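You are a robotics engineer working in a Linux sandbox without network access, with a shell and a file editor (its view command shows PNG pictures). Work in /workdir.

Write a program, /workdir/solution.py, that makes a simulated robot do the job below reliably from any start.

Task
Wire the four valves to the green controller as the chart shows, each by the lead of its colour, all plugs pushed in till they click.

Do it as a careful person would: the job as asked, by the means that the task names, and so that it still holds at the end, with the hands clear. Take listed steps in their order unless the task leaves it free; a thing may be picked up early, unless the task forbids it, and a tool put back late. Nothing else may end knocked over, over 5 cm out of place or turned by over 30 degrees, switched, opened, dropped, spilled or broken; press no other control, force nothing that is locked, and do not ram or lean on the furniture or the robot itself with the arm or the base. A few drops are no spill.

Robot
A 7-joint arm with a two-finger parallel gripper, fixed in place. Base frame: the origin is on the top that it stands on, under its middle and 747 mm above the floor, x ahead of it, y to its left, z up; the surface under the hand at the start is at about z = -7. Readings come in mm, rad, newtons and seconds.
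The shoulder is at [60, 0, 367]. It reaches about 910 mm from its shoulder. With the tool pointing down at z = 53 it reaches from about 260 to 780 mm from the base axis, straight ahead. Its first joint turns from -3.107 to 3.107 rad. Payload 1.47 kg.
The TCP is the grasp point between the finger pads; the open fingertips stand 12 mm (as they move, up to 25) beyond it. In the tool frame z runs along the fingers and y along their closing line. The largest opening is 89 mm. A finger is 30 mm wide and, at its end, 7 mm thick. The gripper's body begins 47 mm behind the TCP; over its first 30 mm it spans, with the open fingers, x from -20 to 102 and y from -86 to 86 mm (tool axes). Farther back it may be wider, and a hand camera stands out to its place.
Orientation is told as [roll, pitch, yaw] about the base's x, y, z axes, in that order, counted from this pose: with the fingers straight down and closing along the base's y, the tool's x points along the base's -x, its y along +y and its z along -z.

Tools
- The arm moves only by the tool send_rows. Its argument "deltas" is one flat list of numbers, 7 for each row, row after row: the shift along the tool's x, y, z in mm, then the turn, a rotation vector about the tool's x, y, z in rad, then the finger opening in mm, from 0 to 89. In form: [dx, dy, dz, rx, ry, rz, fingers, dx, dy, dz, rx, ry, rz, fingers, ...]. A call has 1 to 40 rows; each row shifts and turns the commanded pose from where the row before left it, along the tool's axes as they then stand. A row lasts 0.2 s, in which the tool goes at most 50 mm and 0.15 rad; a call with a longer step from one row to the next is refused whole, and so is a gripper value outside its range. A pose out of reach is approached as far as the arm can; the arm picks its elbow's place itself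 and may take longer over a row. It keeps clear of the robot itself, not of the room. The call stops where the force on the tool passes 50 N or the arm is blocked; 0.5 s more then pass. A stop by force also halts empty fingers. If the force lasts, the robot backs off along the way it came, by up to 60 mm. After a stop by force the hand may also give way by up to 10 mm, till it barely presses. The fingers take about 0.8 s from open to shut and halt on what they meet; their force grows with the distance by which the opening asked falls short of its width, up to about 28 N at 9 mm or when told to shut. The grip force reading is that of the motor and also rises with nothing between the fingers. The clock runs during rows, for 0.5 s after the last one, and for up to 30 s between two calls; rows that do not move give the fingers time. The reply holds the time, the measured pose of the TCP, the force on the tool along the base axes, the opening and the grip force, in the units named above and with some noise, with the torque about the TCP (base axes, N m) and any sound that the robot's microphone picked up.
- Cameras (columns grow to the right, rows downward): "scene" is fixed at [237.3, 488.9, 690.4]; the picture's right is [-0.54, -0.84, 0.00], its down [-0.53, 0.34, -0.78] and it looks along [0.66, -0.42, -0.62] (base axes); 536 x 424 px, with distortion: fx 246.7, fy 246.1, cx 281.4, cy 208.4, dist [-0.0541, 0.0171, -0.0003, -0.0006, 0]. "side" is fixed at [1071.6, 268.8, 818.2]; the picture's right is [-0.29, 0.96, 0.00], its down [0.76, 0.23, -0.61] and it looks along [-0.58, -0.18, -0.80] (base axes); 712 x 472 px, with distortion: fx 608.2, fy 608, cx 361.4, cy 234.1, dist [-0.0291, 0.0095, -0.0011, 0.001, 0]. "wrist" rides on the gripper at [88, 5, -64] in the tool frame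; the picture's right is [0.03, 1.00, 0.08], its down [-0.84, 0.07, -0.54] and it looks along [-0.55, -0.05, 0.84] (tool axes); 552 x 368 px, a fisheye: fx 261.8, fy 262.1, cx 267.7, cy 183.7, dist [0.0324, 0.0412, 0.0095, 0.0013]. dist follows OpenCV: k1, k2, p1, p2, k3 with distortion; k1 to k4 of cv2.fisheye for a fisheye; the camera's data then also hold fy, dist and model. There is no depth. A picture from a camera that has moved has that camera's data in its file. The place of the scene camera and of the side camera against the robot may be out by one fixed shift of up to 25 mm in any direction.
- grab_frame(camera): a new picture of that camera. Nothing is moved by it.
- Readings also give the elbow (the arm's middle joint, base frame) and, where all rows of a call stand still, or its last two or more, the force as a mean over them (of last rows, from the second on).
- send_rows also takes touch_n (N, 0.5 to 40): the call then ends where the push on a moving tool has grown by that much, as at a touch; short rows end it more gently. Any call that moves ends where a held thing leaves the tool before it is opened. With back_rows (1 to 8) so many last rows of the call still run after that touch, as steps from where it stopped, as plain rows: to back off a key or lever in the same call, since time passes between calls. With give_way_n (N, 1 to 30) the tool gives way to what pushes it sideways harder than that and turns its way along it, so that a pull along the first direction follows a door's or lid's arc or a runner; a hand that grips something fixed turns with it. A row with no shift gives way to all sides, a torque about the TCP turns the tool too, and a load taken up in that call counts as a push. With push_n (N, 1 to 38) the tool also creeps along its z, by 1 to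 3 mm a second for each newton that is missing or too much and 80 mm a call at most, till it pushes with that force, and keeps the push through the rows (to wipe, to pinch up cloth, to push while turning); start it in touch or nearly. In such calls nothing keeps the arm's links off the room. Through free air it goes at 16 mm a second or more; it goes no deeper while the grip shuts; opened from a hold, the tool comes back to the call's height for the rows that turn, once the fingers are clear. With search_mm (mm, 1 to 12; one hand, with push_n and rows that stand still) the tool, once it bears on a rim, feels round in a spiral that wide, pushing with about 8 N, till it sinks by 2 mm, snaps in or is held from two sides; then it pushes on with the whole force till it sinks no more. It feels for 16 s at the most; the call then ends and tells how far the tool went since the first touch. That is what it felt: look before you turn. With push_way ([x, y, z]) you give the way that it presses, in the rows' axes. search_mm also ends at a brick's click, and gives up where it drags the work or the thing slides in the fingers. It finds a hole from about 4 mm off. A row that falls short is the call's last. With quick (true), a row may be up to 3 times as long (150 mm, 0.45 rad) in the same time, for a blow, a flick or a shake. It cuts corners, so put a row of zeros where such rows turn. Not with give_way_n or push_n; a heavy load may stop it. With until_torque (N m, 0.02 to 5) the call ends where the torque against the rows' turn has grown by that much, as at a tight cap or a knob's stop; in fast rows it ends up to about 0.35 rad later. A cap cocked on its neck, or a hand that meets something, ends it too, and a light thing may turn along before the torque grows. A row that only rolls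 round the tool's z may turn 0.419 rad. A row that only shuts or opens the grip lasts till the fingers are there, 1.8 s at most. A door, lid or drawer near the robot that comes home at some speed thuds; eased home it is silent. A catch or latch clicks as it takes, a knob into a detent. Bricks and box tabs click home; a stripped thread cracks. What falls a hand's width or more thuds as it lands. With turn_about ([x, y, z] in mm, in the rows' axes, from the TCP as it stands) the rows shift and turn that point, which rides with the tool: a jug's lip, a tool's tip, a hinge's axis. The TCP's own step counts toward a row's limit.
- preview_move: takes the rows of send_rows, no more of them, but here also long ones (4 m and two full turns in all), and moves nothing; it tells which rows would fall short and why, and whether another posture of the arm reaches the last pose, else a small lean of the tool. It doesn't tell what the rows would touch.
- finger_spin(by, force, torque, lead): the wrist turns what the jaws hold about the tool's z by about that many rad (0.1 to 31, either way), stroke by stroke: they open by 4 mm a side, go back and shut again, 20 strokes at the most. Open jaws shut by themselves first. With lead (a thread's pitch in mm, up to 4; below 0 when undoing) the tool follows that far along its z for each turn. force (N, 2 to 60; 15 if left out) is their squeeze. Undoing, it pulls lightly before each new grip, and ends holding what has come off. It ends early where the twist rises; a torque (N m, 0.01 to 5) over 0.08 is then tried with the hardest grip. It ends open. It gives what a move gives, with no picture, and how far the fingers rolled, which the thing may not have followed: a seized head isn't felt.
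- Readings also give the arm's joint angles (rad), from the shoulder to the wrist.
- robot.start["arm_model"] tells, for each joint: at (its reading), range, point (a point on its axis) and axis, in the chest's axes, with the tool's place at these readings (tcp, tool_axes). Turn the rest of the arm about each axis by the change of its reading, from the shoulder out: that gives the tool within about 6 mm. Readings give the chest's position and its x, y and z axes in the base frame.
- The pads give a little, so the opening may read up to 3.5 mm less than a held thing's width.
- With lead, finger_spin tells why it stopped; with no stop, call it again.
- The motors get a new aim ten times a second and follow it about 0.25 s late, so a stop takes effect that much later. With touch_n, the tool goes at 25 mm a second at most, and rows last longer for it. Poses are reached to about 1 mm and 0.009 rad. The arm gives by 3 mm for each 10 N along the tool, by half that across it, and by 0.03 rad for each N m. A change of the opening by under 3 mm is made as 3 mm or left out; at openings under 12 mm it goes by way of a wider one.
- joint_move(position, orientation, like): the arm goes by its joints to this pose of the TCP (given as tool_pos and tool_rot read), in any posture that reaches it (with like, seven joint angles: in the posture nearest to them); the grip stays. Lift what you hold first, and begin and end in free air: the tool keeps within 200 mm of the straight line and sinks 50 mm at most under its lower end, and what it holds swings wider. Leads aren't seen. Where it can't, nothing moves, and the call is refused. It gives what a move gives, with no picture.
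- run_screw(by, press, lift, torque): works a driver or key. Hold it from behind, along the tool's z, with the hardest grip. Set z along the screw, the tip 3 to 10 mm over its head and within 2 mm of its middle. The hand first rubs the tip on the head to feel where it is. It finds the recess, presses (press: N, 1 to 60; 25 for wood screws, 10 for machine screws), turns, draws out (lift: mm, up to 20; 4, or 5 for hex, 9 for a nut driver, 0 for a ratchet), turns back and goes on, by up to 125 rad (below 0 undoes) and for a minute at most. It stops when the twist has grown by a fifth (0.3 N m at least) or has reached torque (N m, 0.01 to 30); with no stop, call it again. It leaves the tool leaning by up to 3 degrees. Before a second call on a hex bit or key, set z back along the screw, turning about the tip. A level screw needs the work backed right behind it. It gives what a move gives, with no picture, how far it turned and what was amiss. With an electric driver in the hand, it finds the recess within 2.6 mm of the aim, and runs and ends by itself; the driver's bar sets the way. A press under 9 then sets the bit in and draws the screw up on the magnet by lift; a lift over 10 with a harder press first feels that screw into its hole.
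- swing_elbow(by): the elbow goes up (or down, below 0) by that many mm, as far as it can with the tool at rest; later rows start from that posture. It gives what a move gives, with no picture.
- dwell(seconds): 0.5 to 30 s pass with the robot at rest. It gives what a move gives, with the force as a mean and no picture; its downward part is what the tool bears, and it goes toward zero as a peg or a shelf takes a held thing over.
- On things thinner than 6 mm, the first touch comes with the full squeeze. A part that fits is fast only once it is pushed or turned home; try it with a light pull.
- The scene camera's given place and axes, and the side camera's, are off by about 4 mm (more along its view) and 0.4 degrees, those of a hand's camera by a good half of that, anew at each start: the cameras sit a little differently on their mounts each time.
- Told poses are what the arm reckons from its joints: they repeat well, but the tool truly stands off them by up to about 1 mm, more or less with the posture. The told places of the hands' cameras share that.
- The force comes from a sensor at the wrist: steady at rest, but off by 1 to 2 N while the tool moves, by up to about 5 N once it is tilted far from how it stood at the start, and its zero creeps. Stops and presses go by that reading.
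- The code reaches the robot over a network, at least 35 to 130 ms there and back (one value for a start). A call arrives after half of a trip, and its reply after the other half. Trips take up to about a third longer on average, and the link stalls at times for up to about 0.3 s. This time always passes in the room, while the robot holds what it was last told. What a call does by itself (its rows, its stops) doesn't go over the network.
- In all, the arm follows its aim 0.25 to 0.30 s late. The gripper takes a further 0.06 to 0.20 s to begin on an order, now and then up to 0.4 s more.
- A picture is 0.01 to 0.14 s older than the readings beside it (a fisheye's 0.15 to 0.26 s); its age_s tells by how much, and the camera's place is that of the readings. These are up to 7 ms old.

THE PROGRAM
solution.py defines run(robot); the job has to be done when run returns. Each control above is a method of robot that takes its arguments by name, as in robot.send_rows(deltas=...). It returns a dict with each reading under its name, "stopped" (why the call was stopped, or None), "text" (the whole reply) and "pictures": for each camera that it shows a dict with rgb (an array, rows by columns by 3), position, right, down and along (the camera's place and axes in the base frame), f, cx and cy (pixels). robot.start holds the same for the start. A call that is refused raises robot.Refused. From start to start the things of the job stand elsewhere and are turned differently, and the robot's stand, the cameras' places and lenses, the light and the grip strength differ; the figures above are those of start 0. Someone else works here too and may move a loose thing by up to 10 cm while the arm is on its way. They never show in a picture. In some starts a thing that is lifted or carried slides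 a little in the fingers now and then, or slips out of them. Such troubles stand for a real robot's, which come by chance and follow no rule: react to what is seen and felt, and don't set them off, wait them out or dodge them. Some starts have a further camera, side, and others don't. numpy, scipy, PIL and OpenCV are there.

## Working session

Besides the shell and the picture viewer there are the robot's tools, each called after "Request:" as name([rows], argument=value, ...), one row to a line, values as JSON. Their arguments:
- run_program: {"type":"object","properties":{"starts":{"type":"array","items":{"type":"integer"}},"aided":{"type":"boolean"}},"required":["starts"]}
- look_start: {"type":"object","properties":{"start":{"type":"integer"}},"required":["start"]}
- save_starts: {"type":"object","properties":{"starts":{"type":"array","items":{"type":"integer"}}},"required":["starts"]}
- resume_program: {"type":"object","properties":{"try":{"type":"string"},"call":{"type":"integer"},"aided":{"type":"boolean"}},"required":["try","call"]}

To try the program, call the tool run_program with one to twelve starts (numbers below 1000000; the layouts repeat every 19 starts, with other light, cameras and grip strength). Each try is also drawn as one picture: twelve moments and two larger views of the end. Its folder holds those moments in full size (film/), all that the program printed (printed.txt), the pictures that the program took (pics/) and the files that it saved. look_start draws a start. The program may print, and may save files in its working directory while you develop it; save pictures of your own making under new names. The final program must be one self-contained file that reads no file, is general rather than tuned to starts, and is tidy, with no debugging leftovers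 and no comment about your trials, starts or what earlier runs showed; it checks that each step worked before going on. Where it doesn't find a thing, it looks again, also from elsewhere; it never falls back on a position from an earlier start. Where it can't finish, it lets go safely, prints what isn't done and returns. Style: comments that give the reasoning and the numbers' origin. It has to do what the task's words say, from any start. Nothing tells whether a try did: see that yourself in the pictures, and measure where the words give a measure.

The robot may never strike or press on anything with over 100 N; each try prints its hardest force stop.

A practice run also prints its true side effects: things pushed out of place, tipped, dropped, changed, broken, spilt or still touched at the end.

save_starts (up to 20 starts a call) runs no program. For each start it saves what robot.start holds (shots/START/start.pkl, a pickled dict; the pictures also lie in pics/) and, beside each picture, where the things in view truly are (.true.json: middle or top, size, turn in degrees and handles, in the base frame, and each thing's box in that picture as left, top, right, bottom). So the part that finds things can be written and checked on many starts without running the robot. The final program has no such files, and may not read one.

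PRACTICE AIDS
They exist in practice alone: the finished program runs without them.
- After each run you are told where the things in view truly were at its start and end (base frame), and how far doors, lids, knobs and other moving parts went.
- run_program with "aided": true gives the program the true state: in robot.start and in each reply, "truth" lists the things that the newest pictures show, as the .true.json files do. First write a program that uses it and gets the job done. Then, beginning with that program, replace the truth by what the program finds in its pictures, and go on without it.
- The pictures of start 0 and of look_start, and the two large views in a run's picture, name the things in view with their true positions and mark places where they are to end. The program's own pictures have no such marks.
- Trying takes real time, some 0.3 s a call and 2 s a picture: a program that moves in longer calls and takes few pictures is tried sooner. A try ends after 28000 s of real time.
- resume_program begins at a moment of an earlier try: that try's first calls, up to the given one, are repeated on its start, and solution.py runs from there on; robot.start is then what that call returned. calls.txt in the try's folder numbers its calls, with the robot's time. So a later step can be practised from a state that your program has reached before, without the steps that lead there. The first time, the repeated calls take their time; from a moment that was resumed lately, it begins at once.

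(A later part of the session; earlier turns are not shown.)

```bash
cd /workdir && cat src/e_chart.py src/f_plugs.py
```

```text
# ------------------------------------------------------------------- chart

class Chart:
    """The wiring chart.  Its proportions were measured in wrist pictures, for a width of 400 mm."""

    HALF_WIDTH, FACE, DEPTH, SLOPE = 200.0, 293.0, 186.0, deg(60)
    ROWS = (37.5, 86.3, 135.0, 183.7)   # the coloured bars, up the face from its foot
    BAR = (-119.3, 61.5)                # their ends, to the reader's right of the middle
    NUMBER, NAME = (-163.0, -123.0), (67.0, 179.0)   # the boxes at their ends, centred 9 mm higher

    def __init__(self, x, y, heading, scale, table):
        self.foot = np.array([x, y, table])
        self.scale = scale
        self.front = level(heading)
        self.right = np.cross(UP, self.front)
        self.rise = UP * np.sin(self.SLOPE) - self.front * np.cos(self.SLOPE)
        self.corners = self.face([-160, 160], [0])[0]   # of its foot, less a good finger's width
        self.colours = ()

    def face(self, rights, rises):
        return grid(self.foot, self.right * self.scale, self.rise * self.scale,
                    np.asarray(rights, float), np.asarray(rises, float))

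    def distance(self, points):
        """A lower bound of the distance from the wedge that the chart and its prop fill."""
        off = points - self.foot
        return np.max([off @ np.cross(self.right, self.rise),
                       np.abs(off @ self.right) - self.HALF_WIDTH * self.scale,
                       -off @ self.front - self.DEPTH * self.scale,
                       off[..., 2] - self.FACE * self.rise[2] * self.scale], axis=0)

    def still_there(self, view):
        """Whether the lowest bar shows from end to end where it was."""
        bar = self.face(np.linspace(self.BAR[0] + 15, self.BAR[1] - 15, 10), self.ROWS[0] + np.arange(-4, 5, 2))
        return view.sample(bar, view.colours[self.colours[0]]).max(0).min() > PLUG_COLOUR

    def blank_out(self, view):
        """Take the chart's colours out of a view, so that they do not pass for leads."""
        face = view.pixel(self.face(np.linspace(-180, 100, 12), np.linspace(15, self.FACE, 12))).astype(np.int32)
        rim = np.vstack([face[0], face[:, -1], face[-1, ::-1], face[::-1, 0]])
        for strength in view.colours.values():
            cv2.fillPoly(strength, [rim], 0)


def find_chart(view, table):
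    """The chart, from the ends of its four coloured bars in one picture, or None."""
    candidates = []
    for colour, strength in view.colours.items():
        bars = []
        for pixels in sorted(blobs(strength * view.brightness > 0.27, 60), key=len)[-4:]:
            middle = pixels.mean(0)
            way = np.linalg.svd(pixels - middle, full_matrices=False)[2][0]
            run = (pixels - middle) @ way
            ends = middle + np.outer([run.min(), run.max()], way)
            rays = view.ray(ends)
            bars.append((rays[:, 2].sum(), colour, ends if np.cross(*rays)[2] < 0 else ends[::-1]))
        candidates.append(bars)

    def misses(values, ends):
        return (view.pixel(Chart(*values, table).face(Chart.BAR, Chart.ROWS)) - ends).ravel()

    guesses = []
    for bars in itertools.product(*candidates):
        _, colours, ends = zip(*sorted(bars, key=lambda bar: bar[0]))   # the lowest first
        left, right = view.at_height(ends[0], table + Chart.ROWS[0] * np.sin(Chart.SLOPE))
        heading = heading_of(right - left) - np.pi / 2
        foot = left - Chart(0, 0, heading, 1, table).face(Chart.BAR, Chart.ROWS)[0, 0]
        values = [foot[0], foot[1], heading, 1.0]
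        guesses.append((np.abs(misses(values, np.array(ends))).mean(), values, colours, np.array(ends)))
    for _, values, colours, ends in sorted(guesses, key=lambda guess: guess[0])[:3]:
        fit = least_squares(misses, values, args=(ends,), x_scale=[100, 100, 1, 1], loss="soft_l1")
        if np.percentile(np.abs(fit.fun), 80) < 3 and 0.8 < fit.x[3] < 1.25:
            chart = Chart(*fit.x, table)
            chart.colours = colours
            return chart
    return None


def lettering(patch):
    """The dark print in a grey patch, cut to its box and brought to a common size, or None."""
    paper = cv2.morphologyEx(patch, cv2.MORPH_CLOSE, np.ones((21, 21)))   # wider than any stroke
    ink = paper - patch
    parts = [part for part in blobs(ink > 0.45 * np.percentile(ink, 97), 40)
             if part.min() > 0 and np.all(part.max(0) < np.array(patch.shape[::-1]) - 1) and np.ptp(part[:, 1]) > 10]
    if not parts:
        return None
    (left, top), (right, bottom) = np.vstack(parts).min(0), np.vstack(parts).max(0)
    ink = cv2.resize(ink[top:bottom + 1, left:right + 1], (64, 20), interpolation=cv2.INTER_AREA)
    ink = cv2.GaussianBlur(ink, (0, 0), 0.8).ravel()
    return unit(ink - ink.mean())


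def pair_up(printed, labelled):
    """For each lettering on the chart, the index of the label (seen in several views) that is most like it."""
    likeness = np.array([[max([a @ b for b in seen if a is not None and b is not None], default=0.0)
                          for seen in labelled] for a in printed])
    rows, labels = linear_sum_assignment(-likeness)
    # The same text correlates at over 0.9, different ones at under 0.7.  Three sure pairs settle the fourth.
    if np.sort(likeness[rows, labels])[1] < 0.8:
        raise Trouble("the chart's print does not match the labels")
    return labels


def read_wiring(chart, chart_view, board, board_views):
    """For each colour, the two sockets (their indices) that its row of the chart names."""
    def on_chart(span, sign):
        return [lettering(sign * chart_view.sample(chart.face(np.arange(*span, 0.5),
                                                              row + np.arange(27.5, -10, -0.5))).mean(2))
                for row in chart.ROWS]

    def on_board(index, half_width, outward, height):
        points = grid(board.point(*(SOCKET_PATTERN[index] * [1, 0, 0] + height * UP) * board.scale),
                      -board.along * board.scale, board.outward * board.scale,
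                      np.arange(-half_width, half_width, 0.4), np.arange(*outward, 0.4))
        return [lettering(view.sample(points).mean(2)) for view in board_views if view.shows(points).all()]

    # Names lie on the plate in front of the valves, numbers on the controller in front of its sockets.
    valves = pair_up(on_chart(chart.NAME, 1), [on_board(i, 33, (28, 49), 8) for i in VALVES])
    stations = pair_up(on_chart(chart.NUMBER, -1), [on_board(i, 14, (12, 40), 58) for i in STATIONS])
    return {colour: sorted([VALVES[valve], STATIONS[station]])
            for colour, valve, station in zip(chart.colours, valves, stations)}


# ------------------------------------------------------------------- plugs

# A plug as measured in close wrist pictures, for a board of scale 1: its coloured body, the pin
# in front of that and the black boot behind it.
PLUG_LENGTH, PLUG_WIDTH, PIN_LENGTH, BOOT_LENGTH = 24.0, 13.6, 9.0, 9.0
CORD_WIDTH, LEAD_LENGTH = 4.0, 570.0   # from the middle of one plug to that of the other


@dataclass
class Plug:
    colour: str
    middle: np.ndarray   # of the coloured body
    way: np.ndarray      # from the cord to the pin
    seated: bool = False


@dataclass
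class Outline:
    """What one view shows of a plug: points that fill it, the ray to its middle, its long way, its size as angles."""
    view: View
    body: np.ndarray
    ray: np.ndarray
    way: np.ndarray
    length: float
    width: float


def disc(radius):
    return cv2.getStructuringElement(cv2.MORPH_ELLIPSE, (2 * round(radius) + 1,) * 2)


def outline_at(view, colour, point):
    """The outline of the thick coloured thing that is seen at this point, or None."""
    mm, ray = 0.5, unit(point - view.origin)
    steps = np.arange(-32, 32.1, mm)
    across = unit(np.cross(view.axes[:, 1], ray))
    points = grid(point, across, np.cross(ray, across), steps, steps)   # square on, so that nothing is skewed
    strength = view.sample(points, view.colours[colour])
    near = np.linalg.norm(points - point, axis=2) < 6
    full = np.percentile(strength[near], 75)
    if full < PLUG_COLOUR:
        return None
    # Closing bridges a gleam or a cord that lies across; opening takes cords away.
    mask = cv2.morphologyEx((strength > 0.4 * full).astype(np.uint8), cv2.MORPH_CLOSE, disc(3 / mm))
    labels = cv2.connectedComponents(cv2.morphologyEx(mask, cv2.MORPH_OPEN, disc(4.5 / mm)))[1]
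    if not labels[near].any():
        return None
    body = points[labels == np.bincount(labels[near])[1:].argmax() + 1]
    if not view.shows(body).all() or np.linalg.norm(body - point, axis=1).max() > 31:
        return None
    middle = body.mean(0)
    ways = np.linalg.svd(body - middle, full_matrices=False)[2]
    length, width = np.ptp(body @ ways[:2].T, axis=0) / np.linalg.norm(middle - view.origin)
    return Outline(view, body, unit(middle - view.origin), ways[0], length, width)


def outlines_in(view, colour, table):
    """The outlines of all things of this colour that are thicker than two cords and not cut short by a finger."""
    mask = cv2.morphologyEx((view.colours[colour] > PLUG_COLOUR).astype(np.uint8), cv2.MORPH_CLOSE, disc(2))
    depth = cv2.distanceTransform(mask, cv2.DIST_L2, 5)
    found = []
    for pixels in blobs((depth == cv2.dilate(depth, disc(6))) & (depth > 2), 1):
        pixel = pixels[len(pixels) // 2]
        point = view.at_height(pixel, table + PLUG_WIDTH / 2)
        half_width = depth[pixel[1], pixel[0]] * np.linalg.norm(point - view.origin) / view.focal[0]
        if view.ray(pixel)[2] < -0.4 and CORD_WIDTH < half_width < 1.5 * PLUG_WIDTH:
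            outline = outline_at(view, colour, point)
            if outline and all(np.linalg.norm(outline.ray - other.ray) > outline.width / 2 for other in found):
                found.append(outline)
    fingers = view.open_fingers()
    return [outline for outline in found if not view.sample(outline.body[None], fingers).any()]


def plug_from(colour, middle, outlines):
    """The plug whose axis lies along all these outlines."""
    # Each outline puts the axis into a plane; a round one tells little.  In doubt the plug lies level.
    planes = [np.cross(o.ray, o.way) * (o.length / o.width - 1) for o in outlines] + [0.12 * UP]
    way = np.linalg.svd(np.array(planes))[2][2]

    def cord_side(sign):
        """The boot is black and the cord goes on behind it; ahead of the pin there is neither."""
        side = unit(np.cross(way, outlines[0].ray))
        boot = grid(middle, side, sign * way, np.arange(-1.0, 2), PLUG_LENGTH / 2 + np.arange(3.0, BOOT_LENGTH + 1))
        cord = grid(middle, side, sign * way, np.arange(-6.0, 7), PLUG_LENGTH / 2 + BOOT_LENGTH + np.arange(3.0, 12))
        return sum(np.minimum(o.view.sample(cord, o.view.colours[colour]).max(1) / CORD_COLOUR, 1).mean()
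                   - 2 * o.view.sample(boot).mean() / np.median(o.view.rgb) for o in outlines)

    return Plug(colour, middle, way if cord_side(-1) > cord_side(1) else -way)


def find_plugs(views, colour, board):
    """All plugs of this colour that at least two of the views agree on, the best seen first."""
    table, width = board.origin[2], PLUG_WIDTH * board.scale
    outlines = [outline for view in views for outline in outlines_in(view, colour, table)]

    def agreeing(point):
        ranges = [np.linalg.norm(point - o.view.origin) for o in outlines]
        return [o for o, far in zip(outlines, ranges)
                if np.linalg.norm(o.view.origin + far * o.ray - point) < 3.5
                and 0.75 < o.width * far / width < 1.6 and o.length * far / width < 2.5]

    plugs = []
    while True:
        points = [meet([a.view.origin, b.view.origin], [a.ray, b.ray])
                  for a, b in itertools.combinations(outlines, 2) if a.view is not b.view]
        group = max((agreeing(point) for point in points if table < point[2] < table + 160), key=len, default=[])
        if len(group) < 2:
            return plugs
        middle = meet([o.view.origin for o in group], [o.ray for o in group])
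        # Among many views, two rays may cross by chance, but hardly just on the table.
        if len(group) + (middle[2] < table + width) > len(views) / 4:
            plugs.append(plug_from(colour, middle, group))
        outlines = [o for o in outlines if np.linalg.norm(np.cross(o.ray, middle - o.view.origin)) > width / 2]


def face_ahead(view, plug, radius):
    """How far ahead of its supposed middle a plug's face is seen, or None.  The face is lit even between the fingers."""
    side = unit(np.cross(plug.way, view.origin - plug.middle))
    ahead = np.arange(-6.0, 30, 0.25)
    top = grid(plug.middle + radius * np.cross(side, plug.way), side, plug.way, np.arange(-4.0, 4.1), ahead)
    strength = ndimage.gaussian_filter1d(np.median(view.sample(top, view.colours[plug.colour]), axis=1), 2)
    fall = strength[:-12] - strength[12:]
    return ahead[fall.argmax() + 6] if fall.max() > PLUG_COLOUR / 2 else None


def trace_cord(views, colour, table):
    """Points on the cord of this colour: along the ray of each of its pixels, where other views see it too."""
    gaps, ridges = [], []
    for view in views:
        mask = (cv2.morphologyEx(view.colours[colour], cv2.MORPH_TOPHAT, disc(9)) > CORD_COLOUR).astype(np.uint8)
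        inside, outside = (cv2.distanceTransform(m, cv2.DIST_L2, 5) for m in (mask, 1 - mask))
        gap = cv2.GaussianBlur(outside - inside, (0, 0), 0.8)   # in pixels, below 0 on the cord
        gaps.append(gap)
        ridges.append(np.argwhere((gap < 0) & (gap < cv2.erode(gap, disc(1)) + 0.15))[:, ::-1])
    heights, found = table + np.arange(2.0, 170, 1.5), [np.empty((0, 3))]
    for view, ridge in zip(views, ridges):
        ridge = ridge[view.ray(ridge)[:, 2] < -0.6]   # at a flatter angle the height is too unsure
        if len(ridge) == 0:
            continue
        points = view.at_height(ridge[:, None], heights)
        seen = np.array([np.where(other.shows(points), np.clip(other.sample(points, gap), -1.5, 2), 1)
                         for other, gap in zip(views, gaps) if other is not view])
        best = (seen.sum(0) + 0.1 * np.sqrt(heights - table)).argmin(1)   # in doubt, the lower place
        rays = np.arange(len(ridge))
        witnesses = (seen[:, rays, best] < 0.3).sum(0) + (heights[best] < table + 10)   # the table counts as one
        found.append(points[rays, best][witnesses > len(views) / 4])
    points = np.vstack(found)
    return points[cKDTree(points).query_ball_point(points, 5.0, return_length=True) >= 6]
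```

```bash
cd /workdir && cat src/g_plan.py; cat dev/debug.py dev/quiet.py dev/off.py dev/sum.sh dev/tr.sh
```

```text
# ---------------------------------------------------------------- planning

# Boxes round the robot's foot, its stand and its first link.
STAND = np.array([[(-125, -125, -20), (125, 125, 60)], [(-200, -130, 60), (137, 215, 100)],
                  [(-10, -70, 100), (130, 70, 430)]])
CARRYING = 110.0   # a cord held up to this far from its plug carries it; from further back it drags it
FINGER_REACH, FINGER_HALF, FINGER_THICK = 25.0, 15.0, 7.0   # of nearly shut fingers, from the TCP


def hand_balls(pose, opening):
    """Middles and radii of balls that fill the hand and wrist, as measured in pictures of the robot."""
    pad = opening / 2
    side = [(x, pad + 3.5, z, 4) for x in (-11.5, 0, 11.5) for z in (21.5, 12, 0, -12)]
    side += [(x, pad + y, z, r) for x in (-7, 7) for y, z, r in ((8, -5, 6), (11, -21, 9), (26, -36, 10), (38, -46, 12))]
    side += [(0, 32, -64, 22)]
    balls = side + [(x, -y, z, r) for x, y, z, r in side]
    balls += [(0, 0, -62, 22), (0, 0, -100, 42), (0, 0, -140, 42), (0, 0, -190, 48), (-38, 0, -118, 26),
              (55, 0, -90, 20), (95, 0, -78, 32), (0, 0, -WRIST_BACK, 60)]
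    # The arm picks its own posture.  Only while the fingers point away from the robot may the wrist hang low.
    away = pose.axes[:, 2] @ ((pose.place - SHOULDER) * FLAT) > 0
    balls += [(WRIST_ASIDE * np.cos(a), WRIST_ASIDE * np.sin(a), -WRIST_BACK, 50)
              for a in deg(np.arange(-180, 180, 45) if away else np.arange(-90, 91, 45))]
    balls = np.array(balls)
    return pose.place + balls[:, :3] @ pose.axes.T, balls[:, 3]


def grazes(chart, pose, goal):
    """Whether the open hand would come near the chart on its way."""
    balls = (hand_balls(step, OPEN) for step in pose.steps_to(goal, 40.0, 0.4))
    return any(np.min(chart.distance(middles) - radii) < 15 for middles, radii in balls)


def within_reach(place, z):
    """The nearest place at this height that the upright hand reaches with ease (its limits are 200 and 720 mm)."""
    out = (place - SHOULDER) * FLAT
    return SHOULDER * FLAT + unit(out) * np.clip(np.linalg.norm(out), 290, 620) + z * UP


def untwisted(heading):
    """This heading, counted the short way round from the board.  A plug that keeps to that leaves its cord untwisted."""
    return np.pi / 2 + wrap(heading - np.pi / 2)


@dataclass
class Grasp:
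    corner: np.ndarray   # where the fingers' lowest edge comes
    heading: float
    lean: float
    opening: float
    side: int = 0        # along the closing line, from where the hand comes and to where it leaves
    clear: float = 18.0  # the height at which it does so: just over a lying plug

    @property
    def pose(self):
        pose = Pose(self.corner, self.heading, self.lean)
        return pose.shifted(-pose.axes @ [-FINGER_HALF * np.sign(self.lean), 0, FINGER_REACH])

    @property
    def way_out(self):
        """Just clear; aside, so that the camera sees past the fingers; upright above all cords."""
        pose = self.pose
        gate = within_reach(pose.place - 130 * np.sin(self.lean) * level(self.heading), max(pose.place[2] + 60, 190))
        return [pose.shifted(self.clear * UP), pose.shifted(55 * UP + 40 * self.side * pose.axes[:, 1]),
                Pose(gate, self.heading, 0.0)]


@dataclass
class Hold:
    """A place on a cord by which a plug can be moved."""
    place: np.ndarray
    way: np.ndarray   # of the cord there, towards the plug
    length: float     # of the cord from there to the plug
    plug: Plug


@dataclass
class Laying:
    """Where to put a hold down, by how much to turn it, and how the plug should then lie."""
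    place: np.ndarray
    turn: float
    plug: Plug


class Scene:
    """What one round of views shows of the leads, and the grasps that this allows."""

    def __init__(self, views, board, chart, table):
        self.board, self.chart, self.table = board, chart, table
        self.radius = PLUG_WIDTH * board.scale / 2
        self.loose, self.cords = {}, {}
        for view in views:
            chart.blank_out(view)
        for colour in COLOURS:
            cord = trace_cord(views, colour, table)
            self.cords[colour] = cord[board.distance(cord) > 4] if colour == "green" else cord   # the board is partly green
            self.loose[colour] = [self._settled(plug) for plug in find_plugs(views, colour, board) if self._is_loose(plug)][:2]

    def _is_loose(self, plug):
        """Not in a socket; and, anywhere but on the bare table, told from other coloured things by its cord."""
        if np.linalg.norm(self.board.sockets + PLUG_LENGTH / 2 * UP - plug.middle, axis=1).min() < 20:
            return False
        if self.board.distance(plug.middle) > 2 and plug.middle[2] < self.table + PLUG_WIDTH:
            return True
        cord_start = plug.middle - (PLUG_LENGTH + BOOT_LENGTH) * plug.way
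        return np.sum(np.linalg.norm(self.cords[plug.colour] - cord_start, axis=1) < 12) > 5

    def _settled(self, plug):
        """Height is seen to 4 mm and pitch to 0.06 rad.  Within that, a plug lies flat, or has one end on the table."""
        way = plug.way if abs(plug.way[2]) > 0.06 else unit(plug.way * FLAT)
        raised = plug.middle[2] - self.table - self.radius * np.hypot(*way[:2]) - PLUG_LENGTH / 2 * abs(way[2])
        return Plug(plug.colour, plug.middle - (raised if raised < 4 else 1) * UP, way)

    def others(self, colour):
        """Points on the other leads, and up to 3 mm beside their plugs: a finger that grazes one may wedge on it."""
        points = [self.cords[other] for other in COLOURS if other != colour]
        points += [grid(plug.middle, plug.way, np.cross(UP, plug.way), np.arange(-18.0, 19, 3),
                        np.arange(-10.0, 11, 2.5)).reshape(-1, 3)
                   for other in COLOURS if other != colour for plug in self.loose[other]]
        return np.vstack(points)

    def clearance(self, pose, opening):
        """The hand's distance from all that is hard."""
        middles, radii = hand_balls(pose, opening)
        plugs = [(socket - 10, socket + [10, 10, 50]) for socket in self.board.sockets]
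        return np.min(np.min([self.board.distance(middles), box_distance(middles, [*STAND, *plugs]),
                              self.chart.distance(middles) - 8], axis=0) - radii)   # the chart is known to 7 mm

    def has_room(self, grasp):
        return (self.clearance(grasp.pose, grasp.opening) > 2 and
                all(self.clearance(pose, PLUG_WIDTH) > 4 for pose in steps_through(grasp.way_out, 20.0, 0.2)))

    def brushes_loop(self, grasp, colour):
        """Whether the hand would meet a finished lead: these stand out from the board in loops, well off the table."""
        points = self.others(colour)
        loops = cKDTree(points[points[:, 2] > self.table + 25])
        balls = (hand_balls(pose, PLUG_WIDTH) for pose in steps_through([grasp.pose, *grasp.way_out], 20.0, 0.2))
        return any(loops.query_ball_point(middles, radii, return_length=True).max() > 5 for middles, radii in balls)

    def jaws_clear(self, grasp, colour):
        """Whether the fingers would neither land on nor close over another lead, or another part of this one."""
        pose, own = grasp.pose, self.cords[colour]
        own = own[np.abs((own - pose.place) @ pose.axes[:, 1]) > self.radius]
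        points = np.vstack([self.others(colour), own]) - pose.place
        local = (points - np.arange(0.0, 19, 6)[:, None, None] * UP) @ pose.axes
        reach = np.array([FINGER_HALF, grasp.opening / 2 + FINGER_THICK, FINGER_REACH]) + CORD_WIDTH / 2
        return (np.all(np.abs(local) < reach, axis=2) & (local[..., 2] > -10)).any(0).sum() < 3

    def usable(self, grasps, colour, choosy):
        for grasp in grasps:
            away = -1 if grasp.pose.axes[:, 1] @ self.board.outward > 0 else 1
            sides = (replace(grasp, side=side) for side in (away, -away) if self.jaws_clear(grasp, colour))
            yield from itertools.islice((g for g in sides if self.has_room(g)
                                         and not (choosy and self.brushes_loop(g, colour))), 1)

    def plug_grasp(self, plug, lean, opening, side=0):
        """The fingers' leading corner stays 2.5 mm behind the plug's face, or it would land on the socket first."""
        slant = np.pi / 2 - lean + np.arcsin(plug.way[2])
        back = 2 * FINGER_HALF * np.sin(slant) + 2.5 - PLUG_LENGTH * self.board.scale / 2
        return Grasp(plug.middle - back * plug.way - self.radius * UP, untwisted(heading_of(plug.way)), lean, opening, side)

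    def plug_grasps(self, plug, choosy):
        """Grasps from which the plug can go straight into a socket.  At over 57 degrees the wrist nears the table."""
        pitch = np.arcsin(plug.way[2])
        leans = deg([57, 50, 43]) + min(pitch, 0) if -0.6 < pitch < 0.25 else []
        return self.usable((self.plug_grasp(plug, lean, 2 * self.radius + play) for lean in leans for play in (12, 7)),
                           plug.colour, choosy)

    def follow_cord(self, colour, place, way):
        """Step along a cord: the places on it, each with the way onward and the length up to there."""
        cord, length = self.cords[colour], 0.0
        while length < LEAD_LENGTH:
            far = np.linalg.norm(cord - place, axis=1)
            onward = (far > 10) & (far < 60) & ((cord - place) @ way > 0.4 * far)   # also across a gap
            if not onward.any():
                return
            nearest = cord[onward][far[onward].argmin()]
            further = np.median(cord[onward & (np.linalg.norm(cord - nearest, axis=1) < 9)], axis=0)
            length += np.linalg.norm(further - place)
            place, way = further, unit(further - place)
            yield place, way, length

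    def holds_behind(self, plug, choosy):
        """Holds on the cord behind a plug, the nearest first."""
        boot = PLUG_LENGTH / 2 + BOOT_LENGTH
        return [Hold(place, -way, boot + length, plug)
                for place, way, length in self.follow_cord(plug.colour, plug.middle - boot * plug.way, -plug.way)
                if FINGER_HALF < length < (CARRYING if choosy else 300) - boot]

    def holds_beyond(self, end):
        """Holds for the lead's other plug, which is taken to lie where the cord is last seen."""
        cord, bend = self.cords[end.colour], end.middle - 40 * end.way
        if len(cord) == 0:
            return []
        # The arch over a seated plug is seldom traced, so the cord is picked up beyond it.
        way = -self.board.outward if end.seated else -end.way
        first = cord[np.linalg.norm(cord - bend - 50 * way, axis=1).argmin()]
        before = 40 + np.linalg.norm(first - bend)
        steps = list(self.follow_cord(end.colour, first, unit(first - bend)))
        return [Hold(place, way, LEAD_LENGTH - before - length, Plug(end.colour, *steps[-1][:2]))
                for place, way, length in steps[:-2][::-1] if before + length > 180]

    def cord_grasps(self, hold, choosy):
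        """Grasps across the cord, with the camera at either side; the leaning ones reach further."""
        corner = hold.place * FLAT + max(hold.place[2] - 12, self.table) * UP
        hands = deg([(0, 0), (180, 0), (0, 25), (180, -25), (0, 50)]) if abs(hold.way[2]) < 0.8 else []
        # A cord in the air is less well known, and it climbs across the fingers' width.
        opening, clear = (26.0, 45.0) if hold.place[2] > self.table + 15 else (16.0, 22.0)
        return self.usable((Grasp(corner, untwisted(heading_of(hold.way) + turn), lean, opening, clear=clear)
                            for turn, lean in hands), hold.plug.colour, choosy)

    def setting_down(self, hold, place):
        """Where the fingertips let go of a cord: on the table, but above any plug that they might land on."""
        plugs = [plug for plugs in self.loose.values() for plug in plugs if plug is not hold.plug]
        return place + (PLUG_WIDTH + 3) * UP * any(np.linalg.norm(plug.middle - place) < 70 for plug in plugs)

    def layings(self, hold):
        """What can be done with a hold, for places all over the table between the board and the chart."""
        plug, out = hold.plug, (hold.plug.middle - hold.place) * FLAT
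        for along, outward in itertools.product(range(-230, 280, 40), range(-140, -340, -20)):
            place = self.board.point(along, outward, 0) * FLAT + self.table * UP
            if hold.length > CARRYING:   # the plug trails behind
                way = unit((plug.middle - place) * FLAT)
                middle = place + np.linalg.norm(out) * way + self.radius * UP
                if (plug.middle - middle) @ way > 50:
                    yield Laying(place, wrap(heading_of(way) - heading_of(hold.way)), Plug(plug.colour, middle, way))
            elif abs(along) > 100:   # the short piece of cord keeps its bends; the plug is to point along the board
                way = np.sign(along) * self.board.along
                turn = untwisted(heading_of(way)) - untwisted(heading_of(plug.way))
                yield Laying(place - rotation(turn * UP) @ out, turn, Plug(plug.colour, place + self.radius * UP, way))

    def best_layings(self, hold, other_end, tried):
        """Those that leave the most room round the plug for the least moving, with the lead neither taut nor coiled."""
        others, rated = cKDTree(self.others(hold.plug.colour) * FLAT), []
        for laying in self.layings(hold):
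            plug = laying.plug
            grasp = self.plug_grasp(plug, deg(50), 26.0)
            room = self.clearance(grasp.pose, grasp.opening)
            if (room < 5 and hold.length <= CARRYING) or pulls_taut(hold, laying.place, other_end):
                continue
            free = others.query(plug.middle * FLAT - np.outer([0, 20, 40], plug.way))[0].min()
            span = np.linalg.norm(plug.middle - other_end.middle) if other_end and not other_end.seated else np.inf
            # All is reckoned in mm of moving.
            cost = (np.linalg.norm(plug.middle - hold.plug.middle) + 100 * abs(laying.turn) + 3 * max(0, 300 - span)
                    + 200 * self.brushes_loop(grasp, plug.colour) - 10 * min(free, 35) - 6 * min(room, 40)
                    + 1.5 * sum(max(0, 160 - np.linalg.norm(plug.middle - place)) for place in tried))
            rated.append((cost, laying))
        return [laying for _, laying in sorted(rated, key=lambda entry: entry[0])[:12]]


def pulls_taut(hold, place, other_end):
    """Whether the cord would tug at its seated end, from which it rises straight for 40 mm.  60 mm are kept to spare."""
    return (other_end is not None and other_end.seated
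            and np.linalg.norm(place - other_end.middle - 40 * UP) > LEAD_LENGTH - hold.length - 60)



_n=[0]; _calls=open('trace.txt','w')
_read0=Arm._read
def _read(self,reply,way=()):
    _read0(self,reply,way)
    builtins.print(_n[0],reply.get('time_s'),self.place,np.degrees([self.pose.heading,self.pose.lean]).round(),'F',self.force,'w',self.width,'q',np.array(reply['joint angles']),reply.get('stopped'),self.heard,file=_calls,flush=True)
    if self.heard and 'snap' not in self.heard: print('  HEARD',self.heard)
Arm._read=_read
class _R:
    def __init__(s,r): s.r=r; s.start=r.start; s.Refused=r.Refused; s.last=None
    def __getattr__(s,k):
        def f(**a):
            _n[0]+=1; o=getattr(s.r,k)(**a)
            if k=='grab_frame': s.last=o
            if k=='preview_move': builtins.print(_n[0],'preview',o['text'][:200],file=_calls,flush=True)
            return o
        return f
_look0=Arm.look; _k=[0]
def _look(self):
    v=_look0(self); o=self.robot.last; _k[0]+=1; v.k=_k[0]
    P=dict(o['pictures']['wrist']); P['rgb']=np.asarray(P['rgb'],np.uint8)
    pickle.dump(dict(P=P,R=self.axes,p=self.place,e=self.mount_error,truth=o.get('truth'),call=_n[0]),open(f'v{_k[0]:03d}.pkl','wb'))
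    s=''
    for t in o.get('truth') or []:
        l=(np.array(t['centre'])-self.place)@self.axes if 'centre' in t else None
        if t['name'].endswith('plug') and np.linalg.norm(l)<55: s+=f" true {t['name']} {l.round(1)} tilt {t.get('tilt')}"
    if self.opening<80 or _k[0]>9: print(f'    [v{_k[0]} call {_n[0]}]'+s)
    return v
Arm.look=_look
_sv=Job.survey
def _survey(self,*a):
    pickle.dump(dict(S=self.board.sockets,e=self.arm.mount_error,chart=self.chart.__dict__,wiring=self.wiring),open('job.pkl','wb'))
    print('SURVEY call',_n[0],'t',self.arm.reply['time_s'],sorted(self.clicked)); sc=_sv(self,*a)
    print('  loose',{c[0]:[(*p.middle.round().astype(int).tolist(),round(np.degrees(heading_of(p.way)))) for p in P] for c,P in sc.loose.items()})
    return sc
Job.survey=_survey
def _wrap(cls,name,pre=None,post=None):
    f=getattr(cls,name)
    def g(self,*a,**k):
        if pre: pre(self,*a,**k)
        r=f(self,*a,**k)
        if post: post(self,r,*a,**k)
        return r
    setattr(cls,name,g)
_g=lambda g:f'{g.corner.round()} {np.degrees([g.heading,g.lean]).round()} {g.opening:.0f} {g.side}'
_wrap(Job,'plug_in',lambda s,sc,p,g,i:print('plug in',p.colour,i,p.middle.round(),_g(g)))
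_wrap(Job,'lay_out',lambda s,sc,h,o,ch:print('lay?',h[0].plug.colour if h else None,len(h),ch),lambda s,r,*a:r and print('laid out',s.tried[a[1][0].plug.colour][-1].round()))
_wrap(Job,'approach',lambda s,g:print('  approach',_g(g)))
_wrap(Job,'close_on',None,lambda s,r,sc,g:print('  closed',_g(g),round(s.arm.place[2]-.8-g.pose.place[2],1),s.arm.width))
_wrap(Job,'look_at_held',None,lambda s,r,h:print('  in hand',r.middle-h.middle,s.arm.width,'centre',r.middle+4.5*s.board.scale*r.way))
_wrap(Job,'press_by_shoulder',lambda s,*a:print('  shoulder'))
_wrap(Job,'press_again',lambda s,i:print('press again',i))
_wrap(Job,'plugs_seen',None,lambda s,r:print('FILLED',np.array([r[i] for i in range(8)])))
_wrap(Job,'pin_is_caught',None,lambda s,r:print('free: caught',r,'call',_n[0]))
_wrap(Job,'follow_chart',lambda s:setattr(s,'_c',s.chart),lambda s,r:s._c is not s.chart and print('free: chart',(s.chart.foot-s._c.foot).round(),round(np.degrees(heading_of(s.chart.front)))))
_pr=[None]
_wrap(Job,'press',lambda s,goal,gripped:_pr.__setitem__(0,(goal,s.arm.force)),lambda s,r,*a,**k:(_pr.__setitem__(0,None),print('  ->',r)))
_wrap(Arm,'nudge',None,lambda s,r,sh:_pr[0] and sh[2]<0 and print('   push',s.place-_pr[0][0],s.force-_pr[0][1],s.width,s.heard))
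_run0=run
def run(robot):
    try: _run0(_R(robot))
    except Exception:
        import traceback; print(traceback.format_exc())
import builtins, pickle
_log=open('log.txt','w') if __import__('os').getcwd()!='/workdir' else __import__('sys').stdout
def print(*a,**k): builtins.print(*a,file=_log,flush=True)
np.set_printoptions(suppress=True,precision=2,linewidth=200)
from data import *
def raw(run,k): return pickle.load(open(f'/workdir/runs/{run}/v{k:03d}.pkl','rb'))
def view(run,k):
    d=raw(run,k); v=View(d['P'],d['p'],d['R']).remount(d['e']); v.d=d; return v
def job(run):
    j=pickle.load(open(f'/workdir/runs/{run}/job.pkl','rb')); ch=Chart(0,0,0,1,0); ch.__dict__.update(j['chart']); return Board(j['S']),ch
def scene(run,k,n=4):
    return Scene([view(run,k+i) for i in range(n)],*job(run))
def last(run): return len(glob.glob(f'/workdir/runs/{run}/v*.pkl'))
if __name__=='__main__':
    ims=[]
    for a in sys.argv[3:]:
        r,ks=a.split(':')
        for k in ks.split(','):
            k=int(k); k=k if k>0 else last(r)+k
            im=cv2.resize(raw(r,k)['P']['rgb'],None,fx=float(sys.argv[2]),fy=float(sys.argv[2]),interpolation=cv2.INTER_AREA); cv2.putText(im,f'{r[4:]}:{k}',(3,14),0,.5,(255,255,0)); ims.append(im)
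    mont(ims,int(sys.argv[1]))
def surveys(run):
    """(first view, number of survey views, clicked, text of round)"""
    L=open(f'/workdir/runs/{run}/log.txt').read(); out=[]
    for blk in L.split('SURVEY')[1:]:
        ks=[int(k) for k in re.findall(r'\[v(\d+)',blk.split('loose')[0])]
        ks=[k for n,k in enumerate(ks) if len(ks)%4==0 or not 4<=n<4+len(ks)%4] if run<'021' else ks[len(ks)%4 or 4:]
        out.append((ks,set(eval(blk.splitlines()[0].split(' ',5)[5])),blk[blk.find('loose'):]))
    return out
WIR={'green':[2,6],'yellow':[0,3],'blue':[4,7],'red':[1,5]}
def fake(run,n):
    ks,cl,txt=surveys(run)[n]; B,ch=job(run); ch=run>'021' and find_chart(view(run,ks[0]-1),B.origin[2]) or ch; J=Job.__new__(Job); J.board=B; J.chart=ch; J.wiring=WIR; J.clicked=cl; J.tried=defaultdict(list)
    return J,Scene([view(run,k) for k in ks],B,ch,B.origin[2]),txt
#!/bin/bash
# short summary of runs
for d in /workdir/runs/$1*; do echo "== $(basename $d)"; grep -E "^(plug in|laid|Looking|Stopping|Done|Not done|The |  HEARD|  shoulder|Trace|FILLED|press again|  -> [op]|[A-Za-z]*Error|free)" $d/log.txt | sed -e 's/the commanded pose.*//' -e 's/the hand did not get through (stopped in//' -e 's/^plug in /+/' -e 's/^\(+[a-z]\)[a-z]* \([0-9]\) .*/\1\2/' -e 's/^laid out.*/lay/' -e "s/Looking again: /!/" -e "s/The \(.\).* lead can.t be taken as it lies./\1NOWAY/" -e "/^FILLED/s/, //g" -e "s/^FILLED.*/F/" -e "s/the force on the tool changed by as much as was asked/TOUCH/" -e "s/  HEARD heard: //" -e 's/^Done.*/Done/' -e 's/  -> //' -e 's/on the rim/rim/' -e 's/a finger landed on something./landed/' -e 's/ row [0-9]*: //' -e 's/the held thing left the tool; /LEFT/' -e 's/the fingers closed to \(.*\) mm, which is/\1/' | cut -c1-70 | uniq -c | awk '{n=$1; $1=""; sub(/^ +/,""); printf "%s%s|",$0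,(n>1?"*"n:"")}'; echo; done
#!/bin/bash
# tr.sh RUN FROM TO
awk -v a=$2 -v b=$3 '$1>=a && $1<=b' /workdir/runs/$1/trace.txt | sed -e 's/  */ /g' -e 's/\[ /[/g' -e 's/ None//' -e 's/the force on the tool changed by as much as was asked.*/TOUCH/' | cut -c1-190
```

```bash
cd /workdir && for r in 025_start80 014_start31; do echo == $r; grep -n -B22 -A22 "shoulder" runs/$r/log.txt | grep -E "push|shoulder|->|free|plug in" | sed -e 's/  */ /g' | cut -c1-110 | tail -42; done; grep -c shoulder runs/0{13,14,15,21,25}*/log.txt
```

```text
== 025_start80
251- push [-0.07 -0.29 9.06] [-0.04 -0.03 -0.09] 14.7 
252- push [-0.07 -0.59 7.86] [-0.93 -0.67 2.84] 14.7 
253- push [-0.17 -0.39 7.36] [-1.33 -0.51 4.45] 14.7 
254- push [-0.27 -0.39 6.76] [-1.92 -0.56 5.91] 14.7 
255- push [-0.17 -0.39 5.96] [-2.86 -0.85 8.5 ] 14.7 
256- push [-0.27 -0.59 5.26] [-2.16 -0.46 9.89] 14.7 
257- push [-0.27 -0.49 4.86] [-2.83 -0.92 12.56] 14.7 
258- push [-0.47 -0.39 4.56] [-2.42 -0.75 14.35] 14.7 
259- push [-0.47 -0.29 4.16] [-2.94 -0.99 16.74] 14.7 
260- push [-0.37 -0.09 3.76] [-2.81 -2.45 19.11] 14.7 
261- push [-0.37 -0.09 3.46] [-2.77 -1.36 20.87] 14.7 
262- push [-0.57 -0.29 3.06] [-3.43 -1.62 23.3 ] 14.7 
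263- push [-0.47 -0.09 2.26] [-2.22 -1.63 24.42] 14.7 
264- push [-0.37 -0.19 1.86] [-3.21 -1.51 26.63] 14.7 
265- push [-0.47 0.11 1.06] [-1.68 -1.84 27.38] 14.7 
266- push [-0.17 -0.19 0.86] [-3.13 -1.81 31.06] 14.7 
267- -> part way
268-free: caught True call 620
269: shoulder
270- push [-0.7 -0.08 7.34] [-0.52 -0.19 0.31] 5.3 
271- push [-0.9 -0.28 6.34] [-0.53 -0.02 0.32] 5.3 
272- push [0.3 0.12 4.44] [-0.73 -0.14 0.56] 5.3 
273- push [0.3 0.22 3.34] [-0.65 -0.08 0.27] 5.3 
274- push [0.5 0.62 2.34] [-0.89 -0.19 2.68] 4.4 
275- push [0.4 0.62 2.34] [-0.24 0.2 3.81] 3.9 
276- push [0.5 0.42 2.24] [-0.53 1.13 7.35] 3.9 
277- push [0.5 0.32 2.24] [-1.46 0.63 9.8 ] 3.9 
278- push [0.5 0.22 2.24] [-1.39 0.55 13.4 ] 3.9 
279- push [0.6 0.22 2.24] [-2.15 0.09 15.86] 3.9 
280- push [0.4 0.62 2.14] [-1.65 -0.66 19.41] 3.9 
281- push [0.4 0.62 2.14] [-1.59 0.33 20.91] 3.9 
282- push [0.5 0.82 2.04] [-2.53 -0.29 24.96] 3.9 
283- push [0.6 0.52 2.04] [-2.68 0.18 26.88] 3.9 
284- push [0.3 0.52 1.94] [-1.91 -0.07 28.46] 3.9 
285- push [ 0.6 -0.48 2.14] [-3.33 -0.47 31.71] 4.8 heard: snap
286- push [ 1.1 -0.38 2.14] [-1.4 -1.44 5.46] 5.3 
287- -> home
== 014_start31
244- push [ 0.01 -0.01 9.75] [-0.05 0.04 0. ] 5.6 
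245- push [-0.09 0.19 7.65] [0.07 0.08 0. ] 5.6 
246- push [-0.19 -0.01 6.65] [0.04 0.04 0.18] 5.6 
247- push [ 0.11 -0.21 4.35] [ 0.1 -0.01 0.15] 5.6 
248- push [ 0.11 -0.41 3.45] [ 0.08 -0.05 0.21] 5.6 
249- push [ 0.01 -0.21 2.05] [ 0.07 -0.21 0.15] 5.6 
250- push [ 0.11 -0.01 0.85] [ 0.12 -0.21 0.18] 5.6 
251- push [ 0.01 0.09 -0.75] [ 0.06 -0.27 0.25] 5.6 
252- push [-0.09 0.09 -2.85] [ 0.15 -0.22 0.21] 5.6 
253- -> part way
275- push [ 0.22 -0.37 8.95] [ 0.25 -0.11 0.91] 14.4 
276- push [ 0.12 -0.17 8.05] [-0.47 -0.79 2.53] 14.4 
277- push [ 0.22 -0.07 6.95] [-1.03 -1.24 4.11] 14.4 
278- push [ 0.12 -0.17 6.45] [-1.05 -0.64 6.13] 14.4 
279- push [ 0.12 -0.07 5.45] [-1.25 -0.73 7.18] 14.4 
280- push [ 0.22 -0.07 5.05] [-1.72 -1.04 8.87] 14.4 
281- push [0.22 0.13 4.55] [-2.41 -1.61 11.02] 14.4 
282- push [0.22 0.13 4.05] [-2.26 -1.03 12.85] 14.4 
283- push [0.12 0.23 3.75] [-1.7 -1.77 14.84] 14.4 
284- push [0.22 0.03 2.75] [-1.67 -1.95 15.59] 14.4 
285- push [0.22 0.03 2.35] [-1.8 -1.42 18.37] 14.4 
286- push [ 0.42 -0.07 2.05] [-2.59 -1.84 20.89] 14.4 
287- push [ 0.32 -0.07 1.75] [-2.66 -1.25 22.68] 14.4 
288- push [0.22 0.13 0.75] [-2.4 -1.65 24.3 ] 14.4 
289- push [ 0.02 0.53 -0.05] [-2.25 -1.84 25.71] 14.4 
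290- push [ 0.12 0.33 -0.75] [-2.11 -1.21 27.24] 14.4 
291- push [ 0.12 0.33 -1.15] [-2.48 -1.43 28.4 ] 14.4 
292- -> part way
293: shoulder
294- push [-0.08 -0.66 6.46] [-0.54 0.07 0.19] 6.9 
295- push [0.32 0.04 5.36] [-0.7 0. 0.18] 6.9 
296- push [ 0.12 -0.16 4.26] [-0.55 -0.19 0.27] 6.9 
297- push [-0.58 0.04 3.46] [-0.47 0. 2.71] 6.9 
298- push [-0.18 0.34 3.36] [-1.01 -0.25 4.97] 6.9 
299- push [0.72 0.44 3.36] [-2.15 -0.5 9.1 ] 6.9 
300- push [1.02 0.54 2.86] [-2.12 -0.15 10.84] 6.0 
301- push [0.52 0.14 2.76] [-1.33 0.5 12.32] 6.4 
302- push [0.02 0.14 2.36] [-2.46 -0.41 15.14] 2.8 
303- push [0.32 0.54 1.86] [-3.81 -1.36 18.97] 2.8 
304- push [0.02 0.74 0.86] [-3.7 -0.96 19.47] 2.8 heard: snap
305- push [1.92 0.54 2.66] [-3.31 -0.86 23.4 ] 6.0 
306- -> home
runs/013_start22/log.txt:0
runs/013_start27/log.txt:0
runs/013_start29/log.txt:0
runs/013_start33/log.txt:0
runs/013_start35/log.txt:0
runs/013_start36/log.txt:0
runs/013_start37/log.txt:5
runs/013_start38/log.txt:0
runs/014_start23/log.txt:0
runs/014_start30/log.txt:0
runs/014_start31/log.txt:3
runs/014_start32/log.txt:1
runs/014_start33/log.txt:0
runs/014_start36/log.txt:1
runs/014_start48/log.txt:0
runs/014_start56/log.txt:0
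runs/015_start20/log.txt:0
runs/015_start21/log.txt:0
runs/015_start24/log.txt:0
runs/015_start25/log.txt:1
runs/015_start26/log.txt:0
runs/015_start28/log.txt:0
runs/015_start31/log.txt:0
runs/015_start32/log.txt:0
runs/021_start41/log.txt:1
runs/021_start42/log.txt:0
runs/021_start46/log.txt:1
runs/021_start49/log.txt:2
runs/025_start43/log.txt:0
runs/025_start47/log.txt:0
runs/025_start51/log.txt:0
runs/025_start61/log.txt:0
runs/025_start68/log.txt:0
runs/025_start80/log.txt:1
```

```bash
cd /workdir && n=$(grep -n "snap" runs/025_start80/trace.txt | awk -F: '{print $2}' | awk '{print $1}' | tr '\n' ' '); echo $n; dev/tr.sh 025_start80 636 648 | cut -c1-330; awk '$1>=638 && $1<=641' runs/025_start80/trace.txt | sed -e 's/  */ /g' | cut -c150-500; ls runs/025_start80 | grep -v pkl; cat runs/025_start80/calls.txt | sed -n '636,644p' | cut -c1-250
```

```text
78 181 278 333 388 442 639 980
636 1165.9 [521. 126.3 107.3] [87. -0.] F [-1.15 1.6 26.6 ] w 3.9 q [-0.81 0.88 1.13 2.12 -1.09 0.92 -0.53] 
637 1167.1 [521.1 126. 107.3] [87. -0.] F [-1.3 2.07 28.52] w 3.9 q [-0.81 0.88 1.13 2.12 -1.09 0.91 -0.53] 
638 1168.3 [520.8 126. 107.2] [87. 0.] F [-0.53 1.82 30.1 ] w 3.9 q [-0.81 0.88 1.13 2.13 -1.09 0.91 -0.53] 
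639 1169.5 [521.1 125. 107.4] [87. -0.] F [-1.95 1.42 33.35] w 4.8 q [-0.81 0.88 1.13 2.13 -1.08 0.91 -0.53] stopped in row 3: the force on the tool passed its limit at 55 N (the readings ar
640 1170.7 [521.6 125.1 107.4] [87. -0.] F [-0.02 0.45 7.1 ] w 5.3 q [-0.81 0.88 1.13 2.13 -1.09 0.91 -0.53] 
641 1171.9 [521. 125. 107.4] [87. -0.] F [1.68 0.74 4.56] w 4.8 q [-0.81 0.87 1.13 2.13 -1.09 0.9 -0.53] 
642 1173.1 [520.4 125.4 108.4] [87. -0.] F [1.62 1.5 0.83] w 5.3 q [-0.81 0.87 1.13 2.13 -1.08 0.9 -0.53] 
643 1174.5 [520.4 125.5 108.3] [87. -0.] F [1.26 1.99 1.34] w 21.2 q [-0.81 0.87 1.13 2.13 -1.08 0.9 -0.53] 
644 1177.8 [522.7 174.9 134.8] [87. -33.] F [1.01 1.9 1.61] w 21.2 q [-0.18 0.88 0.94 1.75 -1.07 1.51 -0.34] 
645 1180.4 [523.1 174.9 239.6] [87. 0.] F [1.09 2.11 1.88] w 21.2 q [-0.86 0.71 1.41 2.02 -0.79 1.13 -0.61] 
646 1182.4 [575.2 -27.9 242.8] [87. -0.] F [1.26 1.61 1.8 ] w 88.8 q [-1.2 0.79 1.4 1.93 -0.85 1.2 -1.01] 
647 1184.5 [574.8 -27.2 242.2] [87. 0.] F [1.2 2. 1.5] w 88.8 q [-0.26 0.25 0.22 1.99 -0.07 0.91 -1.53] 
648 1187.0 [525.5 -24.8 242.1] [87. -50.] F [1. 2.02 1.85] w 88.8 q [0.14 0.33 0.17 2.03 -0.89 1.34 -0.73] 

passed its limit at 55 N (the readings are from after the stop); the commanded pose is now the measured one heard: snap


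calls.txt
film
film.png
log.txt
pics
printed.txt
solution.py
trace.txt
636 1165.9 s send_rows
637 1167.1 s send_rows
638 1168.3 s send_rows
639 1169.5 s send_rows
640 1170.7 s send_rows
641 1171.9 s send_rows
642 1173.1 s send_rows
643 1174.5 s send_rows
644 1177.8 s send_rows
```

```bash
cd /workdir && for r in 013_start37 014_start32 014_start36 015_start25 021_start41 021_start46 021_start49; do echo == $r; awk '/shoulder/{p=1} p{print} /->/{p=0}' runs/$r/log.txt | sed -e 's/[][]/ /g' | awk '/push/{printf "%.1f/%.0f/%s%s ", $4,$7,$8,($10?"*":"")} /->/{print $0}'; done
```

```text
== 013_start37
8.2/3/7.2 8.3/7/7.2 8.3/9/7.2 8.2/11/7.2 8.2/15/7.2 8.1/16/7.2 8.1/20/7.2 8.1/20/7.2 8.0/25/7.2 7.8/26/7.6 7.1/27/7.6 6.3/28/7.9 6.0/31/7.9 5.9/33/7.9 1.8/0/7.9* 1.9/4/7.9   -> home
7.1/-0/6.8 5.8/0/6.8 4.1/1/6.8 3.9/3/6.8 3.7/5/6.8 3.6/7/6.8 3.6/10/6.8 3.5/12/6.8 2.1/12/6.8* 1.2/13/6.8   -> home
9.1/-0/6.8 7.4/0/6.8 5.9/0/6.8 5.0/0/6.8 3.6/0/6.8 1.6/-0/6.8 0.5/0/6.8 -1.5/0/6.8 -3.2/0/6.8   -> part way
10.2/0/5.8 7.9/0/5.8 7.2/0/5.8 5.5/0/5.8 4.5/0/5.8 2.6/0/5.8 0.8/0/5.8 0.2/0/5.8 -2.0/-0/5.8 -3.4/0/5.8   -> part way
10.8/-0/6.8 9.5/0/6.8 8.1/-0/6.8 7.2/3/6.8 7.1/6/6.8 6.7/13/6.8 6.4/16/2.9 6.3/20/2.9 5.8/26/2.9 5.4/27/2.9 1.6/18/2.9* 1.5/27/2.9   -> home
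== 014_start32
7.0/0/6.5 5.7/1/6.5 4.8/0/6.5 4.1/3/6.5 4.0/6/6.5 3.9/8/6.5 3.8/11/6.5 3.8/13/6.5 3.6/14/6.5 1.0/13/6.5* -0.3/13/6.5   -> home
== 014_start36
9.9/0/6.8 8.6/0/6.8 6.5/0/6.8 5.5/0/6.8 4.3/2/6.8 4.1/6/6.8 4.1/9/6.8 4.0/13/6.8 3.9/16/6.8 3.4/21/2.8 0.5/18/2.8* -0.4/19/2.8   -> home
== 015_start25
6.4/0/5.6 5.6/1/5.6 3.6/1/5.6 3.5/2/5.6 3.2/6/5.2 3.1/8/5.2 3.1/9/5.2 3.2/12/5.2 3.2/14/5.2 3.2/17/5.2 3.1/19/5.2 3.0/22/4.8 -0.8/17/4.8* -0.9/20/4.8   -> home
== 021_start41
8.8/0/5.1 7.7/0/5.1 5.6/1/5.1 4.8/1/5.1 3.8/4/4.3 3.7/5/4.3 3.6/10/4.3 3.6/12/4.3 3.5/17/4.3 3.5/20/4.3 3.4/24/4.3 -0.1/19/4.7* -0.2/22/4.7   -> home
== 021_start46
8.0/1/6.8 6.7/2/6.8 6.7/5/6.8 6.7/7/6.8 6.7/11/6.8 6.7/14/6.8 6.6/15/7.1 6.6/17/7.1 6.5/20/7.1 6.4/21/7.1 3.6/20/7.1* 3.6/21/7.1   -> home
== 021_start49
10.0/-0/6.0 7.6/-0/6.0 6.6/-0/6.0 4.8/0/6.0 3.4/0/6.0 2.2/0/6.0 0.3/-0/6.0 -1.0/0/6.0 -2.9/0/6.0   -> part way
9.9/-0/6.0 7.9/-0/6.0 6.9/0/6.0 5.0/0/6.0 3.9/0/6.0 1.6/0/6.0 1.0/0/6.0 -0.5/0/6.0 -2.8/0/6.0   -> part way
```

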